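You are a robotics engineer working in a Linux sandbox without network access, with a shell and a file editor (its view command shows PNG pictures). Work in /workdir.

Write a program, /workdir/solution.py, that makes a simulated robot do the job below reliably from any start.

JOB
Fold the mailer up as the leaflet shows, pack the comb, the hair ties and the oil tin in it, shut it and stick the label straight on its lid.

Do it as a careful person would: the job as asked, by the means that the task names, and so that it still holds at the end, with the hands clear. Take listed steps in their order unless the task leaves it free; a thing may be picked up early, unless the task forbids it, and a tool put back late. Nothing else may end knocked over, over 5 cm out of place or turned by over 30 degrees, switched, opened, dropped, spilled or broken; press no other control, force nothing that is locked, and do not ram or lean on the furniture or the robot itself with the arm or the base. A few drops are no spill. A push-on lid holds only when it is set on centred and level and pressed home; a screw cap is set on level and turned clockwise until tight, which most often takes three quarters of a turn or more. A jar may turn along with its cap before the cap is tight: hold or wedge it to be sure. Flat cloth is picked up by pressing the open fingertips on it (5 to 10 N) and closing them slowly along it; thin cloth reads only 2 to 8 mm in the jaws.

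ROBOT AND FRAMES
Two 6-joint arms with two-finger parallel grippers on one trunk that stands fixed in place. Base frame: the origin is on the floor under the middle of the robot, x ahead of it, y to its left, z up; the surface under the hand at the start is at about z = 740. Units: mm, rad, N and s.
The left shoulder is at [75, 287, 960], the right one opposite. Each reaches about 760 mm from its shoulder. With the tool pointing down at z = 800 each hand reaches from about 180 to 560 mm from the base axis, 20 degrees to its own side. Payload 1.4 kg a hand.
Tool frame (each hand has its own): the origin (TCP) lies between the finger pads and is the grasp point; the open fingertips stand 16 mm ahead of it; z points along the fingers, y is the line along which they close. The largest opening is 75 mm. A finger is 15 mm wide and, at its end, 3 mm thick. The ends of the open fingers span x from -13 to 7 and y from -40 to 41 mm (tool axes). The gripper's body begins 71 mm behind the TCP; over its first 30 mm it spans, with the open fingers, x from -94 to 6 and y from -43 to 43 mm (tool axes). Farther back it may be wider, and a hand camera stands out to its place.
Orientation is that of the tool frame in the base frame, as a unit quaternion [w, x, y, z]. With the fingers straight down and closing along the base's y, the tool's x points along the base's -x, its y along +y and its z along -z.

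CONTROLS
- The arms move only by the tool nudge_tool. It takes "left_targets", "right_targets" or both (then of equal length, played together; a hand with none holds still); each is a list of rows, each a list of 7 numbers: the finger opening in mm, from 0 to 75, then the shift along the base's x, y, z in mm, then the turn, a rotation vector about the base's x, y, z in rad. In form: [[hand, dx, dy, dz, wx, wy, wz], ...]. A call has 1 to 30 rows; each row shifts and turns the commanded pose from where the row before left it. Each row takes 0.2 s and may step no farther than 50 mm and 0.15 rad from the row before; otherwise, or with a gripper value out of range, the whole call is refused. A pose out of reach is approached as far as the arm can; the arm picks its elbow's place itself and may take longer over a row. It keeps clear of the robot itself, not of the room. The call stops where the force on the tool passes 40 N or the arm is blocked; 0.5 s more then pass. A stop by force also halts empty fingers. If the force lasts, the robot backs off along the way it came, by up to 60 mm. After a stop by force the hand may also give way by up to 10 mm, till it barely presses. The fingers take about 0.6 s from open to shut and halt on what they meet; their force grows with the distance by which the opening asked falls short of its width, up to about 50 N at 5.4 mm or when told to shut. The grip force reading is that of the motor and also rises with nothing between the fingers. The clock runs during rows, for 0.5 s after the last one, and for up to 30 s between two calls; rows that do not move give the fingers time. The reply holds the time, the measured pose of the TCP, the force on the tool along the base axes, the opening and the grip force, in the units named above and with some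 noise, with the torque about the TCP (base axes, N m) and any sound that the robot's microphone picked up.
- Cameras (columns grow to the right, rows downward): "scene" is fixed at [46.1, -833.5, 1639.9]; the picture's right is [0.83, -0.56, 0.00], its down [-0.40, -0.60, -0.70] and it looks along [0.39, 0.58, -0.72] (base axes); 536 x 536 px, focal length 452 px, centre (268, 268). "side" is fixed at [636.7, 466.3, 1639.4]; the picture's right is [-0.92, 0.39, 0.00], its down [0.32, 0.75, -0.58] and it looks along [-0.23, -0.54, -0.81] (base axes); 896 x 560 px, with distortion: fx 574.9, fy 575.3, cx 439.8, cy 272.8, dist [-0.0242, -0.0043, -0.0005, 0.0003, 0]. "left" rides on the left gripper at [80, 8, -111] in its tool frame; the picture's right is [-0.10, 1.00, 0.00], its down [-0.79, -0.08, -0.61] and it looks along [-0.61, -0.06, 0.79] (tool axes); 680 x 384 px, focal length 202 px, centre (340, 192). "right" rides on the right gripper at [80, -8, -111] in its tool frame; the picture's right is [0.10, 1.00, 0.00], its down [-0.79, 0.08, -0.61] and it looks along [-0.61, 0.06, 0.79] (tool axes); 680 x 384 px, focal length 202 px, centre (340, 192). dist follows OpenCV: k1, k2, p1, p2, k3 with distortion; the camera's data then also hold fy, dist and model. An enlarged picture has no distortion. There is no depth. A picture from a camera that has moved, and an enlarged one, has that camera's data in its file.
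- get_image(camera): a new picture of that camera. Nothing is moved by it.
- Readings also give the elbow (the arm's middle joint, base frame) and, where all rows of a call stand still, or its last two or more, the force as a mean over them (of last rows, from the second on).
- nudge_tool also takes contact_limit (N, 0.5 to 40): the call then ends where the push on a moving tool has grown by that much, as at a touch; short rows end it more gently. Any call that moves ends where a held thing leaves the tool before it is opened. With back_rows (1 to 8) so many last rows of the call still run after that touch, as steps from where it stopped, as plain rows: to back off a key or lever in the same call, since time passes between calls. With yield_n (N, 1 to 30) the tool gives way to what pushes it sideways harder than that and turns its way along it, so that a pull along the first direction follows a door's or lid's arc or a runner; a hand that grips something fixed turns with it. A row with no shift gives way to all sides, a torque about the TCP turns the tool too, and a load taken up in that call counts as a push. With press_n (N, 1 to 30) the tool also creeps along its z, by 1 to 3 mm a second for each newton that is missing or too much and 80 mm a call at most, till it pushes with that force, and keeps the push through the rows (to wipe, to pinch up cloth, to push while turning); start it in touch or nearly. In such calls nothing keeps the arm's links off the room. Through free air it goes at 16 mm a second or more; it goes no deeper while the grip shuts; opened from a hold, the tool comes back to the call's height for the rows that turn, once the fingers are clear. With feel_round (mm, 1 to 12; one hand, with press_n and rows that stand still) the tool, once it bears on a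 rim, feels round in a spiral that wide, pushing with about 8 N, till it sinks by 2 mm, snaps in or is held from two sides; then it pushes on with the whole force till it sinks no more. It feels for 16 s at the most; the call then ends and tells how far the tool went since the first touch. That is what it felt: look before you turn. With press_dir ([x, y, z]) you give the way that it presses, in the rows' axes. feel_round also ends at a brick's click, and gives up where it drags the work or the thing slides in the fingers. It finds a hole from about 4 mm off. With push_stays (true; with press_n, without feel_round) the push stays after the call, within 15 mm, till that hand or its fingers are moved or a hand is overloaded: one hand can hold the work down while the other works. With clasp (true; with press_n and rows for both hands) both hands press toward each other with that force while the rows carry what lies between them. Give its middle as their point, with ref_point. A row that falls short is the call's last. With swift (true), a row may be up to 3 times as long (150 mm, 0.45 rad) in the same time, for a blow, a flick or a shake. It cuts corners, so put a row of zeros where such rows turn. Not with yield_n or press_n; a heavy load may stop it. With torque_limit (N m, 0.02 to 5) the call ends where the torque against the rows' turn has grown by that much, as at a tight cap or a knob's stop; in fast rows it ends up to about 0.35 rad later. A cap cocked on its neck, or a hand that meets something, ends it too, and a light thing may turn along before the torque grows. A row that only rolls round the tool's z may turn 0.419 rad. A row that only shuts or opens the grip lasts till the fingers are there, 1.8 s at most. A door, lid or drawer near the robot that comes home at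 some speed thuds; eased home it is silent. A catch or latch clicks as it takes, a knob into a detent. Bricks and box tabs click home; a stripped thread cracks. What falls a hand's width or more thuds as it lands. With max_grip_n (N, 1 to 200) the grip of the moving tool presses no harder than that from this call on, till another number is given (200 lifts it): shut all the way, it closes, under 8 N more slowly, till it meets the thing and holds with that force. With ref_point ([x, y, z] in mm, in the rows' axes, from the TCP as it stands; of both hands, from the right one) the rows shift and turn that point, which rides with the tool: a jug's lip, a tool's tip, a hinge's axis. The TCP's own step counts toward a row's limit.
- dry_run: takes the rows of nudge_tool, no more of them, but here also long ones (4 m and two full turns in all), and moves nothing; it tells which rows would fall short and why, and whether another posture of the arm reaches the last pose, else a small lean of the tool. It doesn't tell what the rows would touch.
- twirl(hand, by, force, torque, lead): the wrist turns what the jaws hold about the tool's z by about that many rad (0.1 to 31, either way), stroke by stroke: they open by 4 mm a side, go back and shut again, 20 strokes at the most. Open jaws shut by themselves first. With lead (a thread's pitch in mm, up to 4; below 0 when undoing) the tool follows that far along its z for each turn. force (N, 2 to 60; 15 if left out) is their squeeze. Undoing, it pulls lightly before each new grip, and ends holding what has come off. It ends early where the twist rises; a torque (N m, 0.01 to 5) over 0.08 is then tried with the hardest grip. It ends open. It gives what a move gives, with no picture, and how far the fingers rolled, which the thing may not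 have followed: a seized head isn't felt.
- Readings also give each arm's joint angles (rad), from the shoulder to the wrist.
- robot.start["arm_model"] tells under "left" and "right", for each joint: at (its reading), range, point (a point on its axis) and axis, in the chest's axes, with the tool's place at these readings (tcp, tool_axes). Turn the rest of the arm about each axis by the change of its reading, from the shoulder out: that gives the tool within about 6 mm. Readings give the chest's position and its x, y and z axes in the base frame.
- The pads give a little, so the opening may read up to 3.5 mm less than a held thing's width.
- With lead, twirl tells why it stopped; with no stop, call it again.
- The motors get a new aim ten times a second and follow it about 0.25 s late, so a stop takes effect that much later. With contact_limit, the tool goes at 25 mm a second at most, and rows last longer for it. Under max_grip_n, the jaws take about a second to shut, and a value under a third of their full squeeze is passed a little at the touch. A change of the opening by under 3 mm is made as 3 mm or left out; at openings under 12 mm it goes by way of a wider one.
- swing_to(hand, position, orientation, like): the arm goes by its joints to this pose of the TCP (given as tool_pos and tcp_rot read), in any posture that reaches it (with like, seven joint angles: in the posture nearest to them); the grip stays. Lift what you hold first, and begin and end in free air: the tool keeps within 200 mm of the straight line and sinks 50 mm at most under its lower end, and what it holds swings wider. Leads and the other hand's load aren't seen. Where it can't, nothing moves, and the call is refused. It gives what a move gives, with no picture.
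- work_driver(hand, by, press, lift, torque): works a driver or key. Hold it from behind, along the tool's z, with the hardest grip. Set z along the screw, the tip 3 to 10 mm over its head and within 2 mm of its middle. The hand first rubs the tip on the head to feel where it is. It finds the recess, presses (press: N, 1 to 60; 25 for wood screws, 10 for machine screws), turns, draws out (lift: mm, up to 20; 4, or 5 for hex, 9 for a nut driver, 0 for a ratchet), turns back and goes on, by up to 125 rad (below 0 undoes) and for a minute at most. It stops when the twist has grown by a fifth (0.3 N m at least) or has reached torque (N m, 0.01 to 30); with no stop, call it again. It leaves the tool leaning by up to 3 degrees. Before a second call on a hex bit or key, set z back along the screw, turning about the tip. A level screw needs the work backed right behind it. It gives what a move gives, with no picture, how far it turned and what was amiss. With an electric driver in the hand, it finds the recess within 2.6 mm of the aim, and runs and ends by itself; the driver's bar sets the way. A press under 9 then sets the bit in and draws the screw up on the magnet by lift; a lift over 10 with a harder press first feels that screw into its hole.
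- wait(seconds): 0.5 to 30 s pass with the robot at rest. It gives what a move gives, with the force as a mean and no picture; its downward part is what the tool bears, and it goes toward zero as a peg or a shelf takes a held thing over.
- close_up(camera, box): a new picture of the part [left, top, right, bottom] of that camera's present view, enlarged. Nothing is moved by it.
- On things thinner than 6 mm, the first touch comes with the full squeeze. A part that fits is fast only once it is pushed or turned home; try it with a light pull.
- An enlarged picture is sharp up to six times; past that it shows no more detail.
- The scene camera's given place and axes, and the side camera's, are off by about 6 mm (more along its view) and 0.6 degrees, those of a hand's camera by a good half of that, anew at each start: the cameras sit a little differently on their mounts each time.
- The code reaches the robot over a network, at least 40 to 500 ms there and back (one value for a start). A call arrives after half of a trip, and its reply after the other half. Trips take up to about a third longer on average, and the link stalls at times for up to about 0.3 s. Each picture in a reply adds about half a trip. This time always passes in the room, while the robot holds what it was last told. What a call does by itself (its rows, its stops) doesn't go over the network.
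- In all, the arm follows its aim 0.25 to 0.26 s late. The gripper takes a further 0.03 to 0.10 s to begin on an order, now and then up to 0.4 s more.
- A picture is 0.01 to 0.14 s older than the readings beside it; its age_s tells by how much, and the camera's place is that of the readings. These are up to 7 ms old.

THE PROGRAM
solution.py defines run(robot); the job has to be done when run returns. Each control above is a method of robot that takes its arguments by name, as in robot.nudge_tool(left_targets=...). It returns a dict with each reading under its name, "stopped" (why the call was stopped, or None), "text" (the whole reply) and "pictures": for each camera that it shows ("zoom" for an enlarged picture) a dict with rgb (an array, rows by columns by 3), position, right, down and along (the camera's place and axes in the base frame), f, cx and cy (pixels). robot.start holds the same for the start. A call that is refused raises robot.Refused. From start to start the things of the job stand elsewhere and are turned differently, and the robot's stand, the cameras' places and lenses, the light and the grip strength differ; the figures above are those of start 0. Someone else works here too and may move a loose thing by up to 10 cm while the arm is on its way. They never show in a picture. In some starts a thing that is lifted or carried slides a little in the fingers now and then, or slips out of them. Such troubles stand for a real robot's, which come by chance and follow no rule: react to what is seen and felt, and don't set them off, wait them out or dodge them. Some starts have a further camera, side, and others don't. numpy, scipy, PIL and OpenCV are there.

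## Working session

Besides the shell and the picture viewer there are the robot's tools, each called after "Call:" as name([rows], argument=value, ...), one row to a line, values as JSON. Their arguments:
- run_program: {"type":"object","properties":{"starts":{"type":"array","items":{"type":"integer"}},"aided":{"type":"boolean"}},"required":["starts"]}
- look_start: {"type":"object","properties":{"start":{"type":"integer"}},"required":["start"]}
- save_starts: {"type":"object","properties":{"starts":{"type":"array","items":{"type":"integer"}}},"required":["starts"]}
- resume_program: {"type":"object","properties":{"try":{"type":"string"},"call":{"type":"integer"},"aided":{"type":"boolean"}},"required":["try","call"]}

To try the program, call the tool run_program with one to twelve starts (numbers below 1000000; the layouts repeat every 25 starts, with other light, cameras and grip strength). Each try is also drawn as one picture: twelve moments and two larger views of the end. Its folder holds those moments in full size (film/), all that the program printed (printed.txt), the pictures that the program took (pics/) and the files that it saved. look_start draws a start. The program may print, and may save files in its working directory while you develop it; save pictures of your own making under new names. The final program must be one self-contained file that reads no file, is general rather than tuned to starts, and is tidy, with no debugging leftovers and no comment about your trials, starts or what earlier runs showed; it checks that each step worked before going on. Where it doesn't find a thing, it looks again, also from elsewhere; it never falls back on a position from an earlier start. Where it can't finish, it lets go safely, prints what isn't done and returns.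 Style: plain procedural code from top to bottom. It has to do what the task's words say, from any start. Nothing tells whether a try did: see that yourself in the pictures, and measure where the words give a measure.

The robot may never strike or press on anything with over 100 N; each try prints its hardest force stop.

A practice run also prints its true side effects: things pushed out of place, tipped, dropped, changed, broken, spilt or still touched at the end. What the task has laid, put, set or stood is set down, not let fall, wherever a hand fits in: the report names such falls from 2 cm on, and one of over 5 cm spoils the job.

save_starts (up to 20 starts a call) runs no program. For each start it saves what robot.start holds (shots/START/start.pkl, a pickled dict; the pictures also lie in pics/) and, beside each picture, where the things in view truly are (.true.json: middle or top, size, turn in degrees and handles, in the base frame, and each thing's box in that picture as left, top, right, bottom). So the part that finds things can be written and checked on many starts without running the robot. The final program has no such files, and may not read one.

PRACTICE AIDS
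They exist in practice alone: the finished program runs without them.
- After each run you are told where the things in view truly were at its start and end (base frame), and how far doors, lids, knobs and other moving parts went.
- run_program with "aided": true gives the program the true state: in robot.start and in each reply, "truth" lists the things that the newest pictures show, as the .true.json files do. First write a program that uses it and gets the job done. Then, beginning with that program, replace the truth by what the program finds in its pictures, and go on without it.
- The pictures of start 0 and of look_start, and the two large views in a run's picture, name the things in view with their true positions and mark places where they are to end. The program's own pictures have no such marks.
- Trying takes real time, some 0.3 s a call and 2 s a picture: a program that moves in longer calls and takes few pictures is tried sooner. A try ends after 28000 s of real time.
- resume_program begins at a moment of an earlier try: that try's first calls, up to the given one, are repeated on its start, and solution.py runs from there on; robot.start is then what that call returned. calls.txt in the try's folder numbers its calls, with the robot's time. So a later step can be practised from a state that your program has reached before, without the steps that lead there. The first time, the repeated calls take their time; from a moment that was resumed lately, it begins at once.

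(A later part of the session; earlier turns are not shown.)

```bash
cd /workdir && wc dev/*.py
```

```text
   55   178  3130 dev/box.py
   22    81  1472 dev/cal.py
    2    54   412 dev/cal22.py
   54   317  4710 dev/dbg.py
   17    56  1350 dev/exp.py
   39   203  2899 dev/goods.py
  115   699  8409 dev/j1.py
  197   915 14822 dev/j2.py
   86   379  6082 dev/j3.py
   52   313  3936 dev/j4.py
   51   166  2379 dev/kin.py
   18    89  1189 dev/main.py
  229   995 13755 dev/mot.py
  112   624  7353 dev/see.py
  151   591 11487 dev/vis.py
 1200  5660 83385 total
```

```bash
cd /workdir && cat dev/j2.py && cat dev/exp.py
```

```text
CREASE=0.021
def against(B,name,bends,p,angle,z,x,rest=0):
    """The waypoint that holds a panel at this angle against its crease, with the fingertips on its outer face at p."""
    _,at,out,outline=PANELS[name]; F=panel_frame(name,{**bends,name:angle}); length=np.ptp(outline@A(out[1],-out[0]))
    force=CREASE*length*np.clip(angle-rest,0,0.4*angle+8.4)/((A(p)-at)@out)
    return hand(B,pt(F,(*p,-2.5)),z,x,push=F[:3,2]*force)
def along(plan,angle):
    """A plan's other columns, at this value of its first."""
    plan=A(plan); return [np.interp(angle,plan[:,0],column) for column in plan.T[1:]]
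def anchor(h,p,z,x,w,force):
    """Pins the blank to the table with one hand."""
    swing(**{h:hand(S['B'],(*p,83),z,x,w)}); g=hand(look(),(*p,3),z,x,w)
    move(15,0,**{h:shifted(g,(0,0,7))}); move(3,1,**{h:[g,dict(g,push=A(0,0,-force))]}); rep('anchor',h)
def lever_front():
    """One finger bears on the blank, the other takes the front wall's edge by friction, and the hand rolls about the first."""
    h='left'; light=dict(max_grip_n=13)
    def at(roll,w=75,push=12): return hand(S['B'],(0,-57-(75-max(w,60))/2,3),lean(-90,roll),toward(180),w,(0,1,0),(0,0,-push))
    swing(2,left=shifted(at(-5.5),(0,0,60))); look(); g=at(-5.5,75,0)
    move(12,2,left=[shifted(g,(0,0,40)),shifted(g,(0,0,11))]); trim(h); move(3,0,left=[g,at(-5.5),at(-4.5)])
    move(3,4,light,left=[dict(at(-4.5),w=w) for w in range(72,44,-3)]); rep('shut',h)
    move(1,1,light,left=dict(at(1,width(h)),w=0)); rep('slow',h)
    if width(h)>40: move(5,1,light,left=dict(at(46,width(h)),w=0))
    if width(h)>40: hold(7)
    rep('rolled',h); w=min(75,width(h)+8); grip(h,w,200,0)
    move(8,0,left=[way(mix(aim(h),g['G'],0.15,g['pivot']),w,pivot=g['pivot']),shifted(g,(0,0,70),w=75)])
def push_front(rest):
    """Gets a fingertip under the lifted front wall and pushes it upright."""
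    anchor('left',(50,40),lean(-50,30),toward(180),0,18); B=look(); low=np.clip(48*np.sin(np.radians(rest))-2,8,20); edge=-59-65*np.cos(np.radians(rest))
    def free(y,z,x=78): return hand(B,(x,y,z),lean(85,30),toward(-5))
    def push(a,rest=rest): return against(B,'front',{},(78,-116),a,lean(85,30+a/9),toward(-5),rest)
    swing(right=free(edge-13,70)); move(10,1,right=[free(edge-13,low),free(edge+1,low)]); rep('under','right')
    move(6,1,right=[push(a) for a in np.linspace(rest+6,102,8)]); rep('pushed','right'); hold(4)
    move(10,0,right=[push(a,60) for a in (80,60,45)]+[free(-125,35),free(-125,100,85)]); lift_off('left'); withdraw('right')
def overbend_front(rest,top):
    """Pinches the front wall and bends it well over, so that it springs back upright."""
    h='left'; B1,B2=bench(340,70,-42),bench(365,50,-55); rest+=4
    def pinch(B,a,w=0,r=40,down=0): return dict(hand(B@panel_frame('front',{'front':a}),(25,-59-r,1.5),(0,1,0),(-1,0,0),w),push=A(0,0,-down))
    swing(2,left=pinch(S['B'],rest,50,105)); B=look(); move(10,2,left=[pinch(B,rest,50,90),pinch(B,rest,50)]); rep('round',h)
    if grip(h,0,200,3)>1.2:
        move(8,1,left=[pinch(between(B,B1,1.6*t),a,down=max(0,a-90)/12) for t in np.linspace(.2,1,5) for a in [rest+t*(135-rest)]]); rep('135',h)
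        move(5,2,left=pinch(B1,top,down=9)); rep('top',h); hold(8); rep('held',h); say('hand angle',np.degrees(np.arccos((B1[:3,:3].T@here(h)[:3,2])[1])))
        move(8,2,left=[pinch(B1,135,down=3),pinch(B1,115,down=1),pinch(B1,92),pinch(B2,90)]); S['B']=B=B2; rest=90
    grip(h,40,200,1); move(15,0,left=pinch(B,rest,40,110)); rep('off',h)
def raise_front():
    """Stands the front wall up."""
    angle,top=0,152
    for _ in range(9):
        if angle<15: slide(bench(375,50,-50)); withdraw('right'); lever_front(); angle=bend('front',18,10,'right')
        elif angle<42: push_front(angle); angle=bend('front',48,14,'right')
        elif angle<85 and top<158: overbend_front(angle,top); angle=bend('front',80,12,'right'); top+=3*(angle>75)
        else: break
    insist(angle>82,'the front wall will not stand')
def on_wall(F,w=0,down=0,up=0):
    """The grip on the front wall, near the end that is away from the work."""
    return shifted(hand(F@T(None,(0,-59,0))@T(Rx(2)),(-58,0,42),lean(0,22),toward(180),w),(0,0,up),push=A(0,0,-down))
def take_wall(h):
    """Takes hold of the mailer by its front wall."""
    for _ in range(4):
        swing(2,**{h:on_wall(mirror(S['B'],-SIDE[h]),44,up=60)}); F=mirror(look(),-SIDE[h])
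        move(12,2,**{h:[on_wall(F,44,up=45),on_wall(F,44)]})
        if 1.2<grip(h,0,200,2)<6: return rep('wall',h)
        leave_wall(h); look(free=(h,),reach=15)
    raise RuntimeError('the front wall cannot be gripped')
def leave_wall(h):
    move(8,0,**{h:way(aim(h))}); grip(h,36,200,1); move(15,0,**{h:way(aim(h)@T(None,(0,0,-50)))})
def drag(h,B1,down=0):
    """Draws the mailer by its front wall to a place, and holds it down there."""
    B=S['B']; move(12,2,**{h:[on_wall(mirror(between(B,B1,t),-SIDE[h]),up=1) for t in (0.25,0.5,0.75,1)]}); S['B']=B1
    if down: move(8,2,**{h:on_wall(mirror(B1,-SIDE[h]),down=down)})
    rep('dragged',h)
def bring(h,B1,down=0):
    """Takes the front wall in this hand and draws the mailer to a place."""
    withdraw(OTHER[h]); take_wall(h); drag(h,B1,down)
def tipped(F,angle,edge): return F@T(None,(-edge,0,0))@T(Ry(-angle))@T(None,(edge,0,0))
def pull_back(rest):
    """Tips the blank so that the lid's left wing comes off the table, and pulls the back wall up by that wing."""
    h='left'; bring('right',bench(354,55,-52)); F=mirror(look(free=('left',)),-1); U=tipped(F,8,150); held=mirror(bench(354,55,-52),-1)
    def pinch(wall,wing,twist,w=0,out=0): return hand(F@panel_frame(('wing',1),{'back':wall,('wing',1):wing}),(120+out,193,1.5),Rz(twist)@A(-1,0,0),Rz(twist)@A(0,-1,0),w)
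    def pull(wall,wing,twist,rest=0):
        g=pinch(wall,wing,twist); M=F@panel_frame('back',{'back':wall})
        return dict(g,push=M[:3,2]*np.clip((wall-rest)*0.06,0,2.6),pivot=pt(np.linalg.inv(g['G'])@M,(120,124,1.5)))
    move(8,1,right=on_wall(tipped(held,8,150))); rep('tipped','right')
    g=hand(U@panel_frame('back',{'back':rest}),(122,193,4),lean(180,73),toward(-90),40); away=F[:3,0]
    swing(left=shifted(g,away*50+(0,0,60))); move(12,2,left=[shifted(g,away*45+(0,0,8)),g]); rep('round',h)
    if not 1.2<grip(h,0,15,3)<6:
        grip(h,40,200,1); move(12,1,left=shifted(g,away*55+(0,0,10))); move(8,1,right=on_wall(held)); return leave_wall('right')
    move(8,1,right=on_wall(held),left=pinch(max(8,rest),22,0)); rep('down',h); leave_wall('right')
    S['bends'].update({'back':max(8,rest),('wing',-1):22}); anchor('right',(-58,20),lean(152,36),toward(-5),0,22); F=mirror(look(),-1)
    move(8,1,left=[pull(*k) for k in ((30,16,0),(45,10,7),(60,5,15),(75,0,22),(92,-2,28)) if k[0]>rest]); hold(6); rep('raised',h)
    move(8,1,left=[pull(70,2,20,50),pull(50,6,10,50)]); grip(h,30,200,1); move(10,1,left=pinch(50,6,10,30,60)); rep('let go',h)
    lift_off('right',by=90); S['bends']['wing',-1]=9
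BEHIND=((45,-47,66,.45),(60,-48,64,.3),(75,-50,60,.1),(90,-50,55,0),(110,-45,45,0),(130,-45,35,0),(150,-45,25,0))
def overbend_back(sink):
    """Pins the blank, gets a fingertip behind the back wall and presses that well over, until the tip has sunk so far."""
    h='left'; anchor('right',(199,-8),lean(0,0),toward(-90),58,25); B=look()
    def free(p,az,tilt,dip=0): return hand(B,p,lean(az,tilt),toward(az-90)-(0,0,dip))
    def push(a,rest=44,down=0):
        az,tilt,dip=along(BEHIND,a); g=against(B,'back',{},(20,116),a,lean(az,tilt),toward(az-90)-(0,0,dip),rest)
        return dict(g,push=g['push']-A(0,0,down+np.interp(a,(60,90,120),(0,1.2,0))))
    swing(left=free((-190,150,60),-10,65))
    move(10,1,left=[free((-170,140,24),-10,62),free((-110,130,24),-25,62,.2),free((-50,118,28),-38,65,.45),free((20,104,32),-47,66,.45)]); rep('under',h)
    move(6,1,left=[push(a,down=max(0,a-110)/12) for a in (*range(50,140,10),139)]); rep('pushed',h)
    move(6,2,left=push(143,down=12)); rep('press',h); level=pt(here(h),TIP)[2]
    for down in np.arange(14,22,0.7):
        move(6,2,left=push(143,down=down))
        if level-pt(here(h),TIP)[2]>sink: break
    rep('press %d'%down,h); move(6,1,left=push(148,down=5)); hold(12); rep('held',h)
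    move(10,1,left=[push(a,88) for a in (135,120,100,85,70)]); move(15,0,left=free((-150,140,60),-25,60)); rise(120,30,h); lift_off('right'); rep('done',h)
def raise_back():
    """Stands the back wall up, with the lid on it."""
    angle,sink=0,5.3
    for _ in range(6):
        if angle<35: pull_back(angle); angle=bend('back',35,15,'right')
        elif angle<80:
            if offset(S['B'],bench(354,55,-52))[0]>25: bring('right',bench(354,55,-52)); leave_wall('right')
            overbend_back(sink); angle=bend('back',78,14,'right'); sink+=1
        else: break
    insist(angle>76,'the back wall will not stand'); look({(end+' ear',s):(-10,6) for end in ('front','back') for s in (1,-1)})
EARS={('back','right'):((358,150,-105),42,22,((-22,192,64,-60),(5,192,64,-63),(25,190,63,-70),(45,187,62,-70),(65,180,62,-60),(85,170,62,-45),(105,160,56,-30),(125,150,50,-30),(145,140,50,-42))),
      ('back','left'):((375,-70,-75),42,22,((-22,190,62,-48),(5,190,62,-48),(25,182,57,-48),(45,172,52,-46),(65,162,50,-45),(85,160,50,-32),(105,160,50,-30),(125,150,50,-30),(145,150,55,-30)))}
FRONT_EAR=40,34,((-30,160,40,-15),(10,162,42,-13),(45,170,45,-7),(80,180,45,0),(115,185,45,4),(150,190,42,7))
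EARS['front','right'],EARS['front','left']=((362,135,-90),*FRONT_EAR),((375,-65,-88),*FRONT_EAR)
def slant(az,tilt,roll):
    """Pointing direction and camera side: at no roll the camera hangs under the hand."""
    z=lean(az,tilt); return z,rot(z*np.radians(roll))@lean(az,tilt-90)
def sweep_ear(h,end,top):
    """Pushes an ear round with a fingertip, well past square, while the other hand holds the mailer."""
    _,r,u,plan=EARS[end,h]; F=mirror(S['B'],SIDE[h]); back=end=='back'; walls={'front':88,'back':np.clip(S['bends']['back'],82,88)}
    def tip(a,rest=0,out=0,up=0):
        g=against(F,(end+' ear',1),walls,(95+r+out,(59+u)*(1 if back else -1)),a,*slant(*along(plan,a)),rest)
        return shifted(g,(0,0,up*back),push=g['push'])
    first=min(plan[0][0],S['bends'][end+' ear',SIDE[h]]-12)
    swing(**{h:tip(first-6,out=28)}); move(12,1,**{h:tip(first)}); rep('at',h)
    move(7,1,**{h:[tip(a,up=np.interp(a,(-10,40,90,130),(0,6,4,-3))) for a in np.linspace(10,top,12)]}); hold(7); rep('held',h)
    move(7,1,**{h:[tip(a,88,up=up) for a,up in ((130,-8),(110,-13),(92,-13))]})
    move(10,0,**{h:[tip(72,88,up=-8),shifted(tip(72,88),F[:3,0]*25+(0,0,10))]}); rep('off',h)
def fold_ears(h):
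    """Folds in the two ears on this hand's side; the other hand is left holding the front wall."""
    withdraw(h); take_wall(OTHER[h])
    for end in ('back','front'):
        name=end+' ear',SIDE[h]; drag(OTHER[h],bench(*EARS[end,h][0]),14); look(free=(h,))
        for top in (142,147,152):
            sweep_ear(h,end,top); S['bends'][name]=88; withdraw(h)
            if bend(name,70,28,h)>80: break
        insist(S['bends'][name]>75,f'the {h} {end} ear will not stay in')
def clear_wing(h):
    """Pushes a wing that leans forward back in line with the lid."""
    F=mirror(S['B'],SIDE[h])
    def tip(y,x=135): return hand(F,(x,y,138),lean(125,55),toward(-60))
    swing(**{h:tip(20,150)}); move(8,2,**{h:[tip(45),tip(76)]}); hold(5); move(8,1,**{h:[tip(45),tip(30,160)]}); S['bends']['wing',SIDE[h]]=0
CURL=((8,8,50,12),(20,25,50,12),(35,45,42,12),(50,60,25,25),(65,70,5,60),(78,85,0,75),(86,105,0,75),(88,122,0,66))
def side_bends(s,outer,top,inner): return {('outer',s):outer,('top',s):top,('inner',s):inner}
def curl_side(h):
    """Tips the mailer, gets a finger under the side's far end and rolls it up and over the ears."""
    o=OTHER[h]; F=mirror(S['B'],SIDE[h]); R=Rx(27); held=mirror(bench(*EARS['front',h][0]),SIDE[h])
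    def finger(outer,over,tilt,w):
        M=panel_frame(('inner',1),side_bends(1,outer,over/2,over/2))
        return hand(F,pt(M,(218,-26,-2)),R@lean(180,tilt),R@toward(-90),w,(-1,0,1),M[:3,2]*min(2.5,over/50))
    move(8,1,**{o:on_wall(tipped(held,8.5,100))}); rep('tipped',o); g=finger(*CURL[0])
    swing(**{h:shifted(g,F[:3,0]*35+(0,0,40))}); move(12,2,**{h:[shifted(g,F[:3,0]*30),g]}); rep('under',h)
    move(8,1,**{o:on_wall(held,down=12)}); rep('down',h); F=mirror(look({n:(a,5) for n,a in side_bends(SIDE[h],8,1,1).items()}),SIDE[h])
    move(6,1,**{h:[finger(*k) for k in CURL[1:]]}); rep('curled',h); S['bends'].update(side_bends(SIDE[h],88,65,65))
def lock_side(h,steady):
    """Clamps the rolled side and slides down it, which takes its tabs to their slots.
    With steady, the other hand keeps the back wall upright meanwhile."""
    o=OTHER[h]; R=Rx(24); light=dict(max_grip_n=7); F=mirror(S['B'],SIDE[h])
    def wing(y): return hand(F,(-116,y,135),lean(0,25),toward(-90))
    def clamp(w,z,down=0): return hand(F,(100,-20,z),R@lean(0,0),R@toward(-90),w,(1,0,0),(0,0,-down))
    if steady: leave_wall(o); swing(**{o:wing(125)}); move(8,1,**{o:[wing(70),wing(55)]}); rep('nudged',o)
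    F=mirror(look({'back':(88,4)}),SIDE[h]); move(5,1,**{h:clamp(45,48)}); rep('a',h)
    move(3,1,**{h:[clamp(32,44),clamp(24,38),clamp(16,36)]}); grip(h,0,200,3); rep('squeezed',h)
    move(3,3,light,**{h:dict(clamp(10,36),w=4)})
    for z,down in ((34,5),(31,10),(28,13),(24,16),(20,18),(15,20)):
        move(2,1,light,**{h:dict(clamp(10,z,down),w=4)})
        if pt(here(h),TIP)[2]<TABLE+14: break
    rep('slid %d'%down,h); move(3,1,**{h:way(here(h),4)}); S['bends'].update(side_bends(SIDE[h],90,78,102))
    if steady: move(10,0,**{o:wing(110)}); take_wall(o); move(8,1,**{o:dict(way(aim(o)),push=A(0,0,-8))})
    grip(h,14,200,2); grip(h,26,200,2); rep('open',h); rise(75,15,h); rep('up',h)
def press_side(h,y):
    """Presses on the side's top until its tabs click home."""
    F=mirror(S['B'],SIDE[h])
    def top(z,force=0): return hand(F,(91,y,z),Rx(18)@lean(180,35),toward(-70),push=(0,0,-force))
    move(15,0,**{h:top(95)}); move(8,2,**{h:top(76)}); move(3,2,**{h:[top(70,1),top(68,17)]}); rep('pressed',h); hold(2)
    move(8,1,**{h:[top(70),top(110)]})
def roll_side(h):
    """Rolls one side over its ears and locks it; the other hand holds the front wall when it begins."""
    s=SIDE[h]
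    if S['bends'].get(('wing',s),0)>3: clear_wing(h); look()
    curl_side(h); lock_side(h,h=='right'); clicks=S['clicks']
    for y in (-20,-28,5):
        look({('outer',s):(80,14),('top',s):(70,14),('inner',s):(95,12)})
        insist(S['bends']['outer',s]>80,f'the {h} side does not lock'); press_side(h,y)
        if S['clicks']>clicks+1: break
    S['bends'].update(side_bends(s,90,90,90)); leave_wall(OTHER[h]); withdraw(h)
    insist(bend(('outer',s),85,12,h)>82,f'the {h} side does not stay locked')
def fold_sides():
    for h in ('right','left'): fold_ears(h); roll_side(h)
def rp(tag,h):
    I=np.linalg.inv(S['B']); f=lambda v:v.round().astype(int); k=h[0]
    say(tag,f(pt(I@here(h),TIP)),'e',f(pt(I@here(h),TIP)-pt(I@aim(h),TIP)),'F',f(I[:3,:3]@A(S['r'][h+'_ft_force'])),'w',width(h),S['r'][h+'_finger_force'],'rot',f(np.degrees(I[:3,:3]@rvec(here(h)[:3,:3]@aim(h)[:3,:3].T))),dB(S['B'],tpose('mailer')),' '.join(x for x in angles().split() if re.match('bw|fw|%s(iw|ow|wt)'%k,x)))
def roll_side(h):
    o=OTHER[h]; R=Rx(24); curl_side(h); F=mirror(look(),SIDE[h])
    def clamp(w,z,down=0,x=95): return hand(F,(x,-20,z),R@lean(0,0),R@toward(-90),w,None,(0,0,-down))
    for force in OPT['forces']:
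        say('FORCE',force); light=dict(max_grip_n=force)
        move(5,1,**{h:clamp(45,46,x=80)}); rp('a',h)
        move(3,1,**{h:[clamp(34,36,x=85),clamp(26,20,x=88)]}); rp('b',h)
        move(3,0,light,**{h:dict(clamp(26,20,x=88),w=22)}); move(1.5,3,light,**{h:[dict(clamp(9,22,x=91),w=0),clamp(0,28)]}); rp('closed',h)
        for z,down in ((24,4),(20,8),(16,12),(12,16),(8,20),(4,24)):
            move(2,1,light,**{h:clamp(0,z,down)}); rp('slide %d'%down,h)
            if pt(here(h),TIP)[2]<TABLE+9: break
        move(3,1,**{h:way(here(h),0)}); grip(h,16,200,2); rp('open',h); move(5,2,**{h:[clamp(26,14),clamp(46,46,x=98)]}); hold(3); rp('wide',h)
        look({('outer',SIDE[h]):(80,14)})
    raise SystemExit
```

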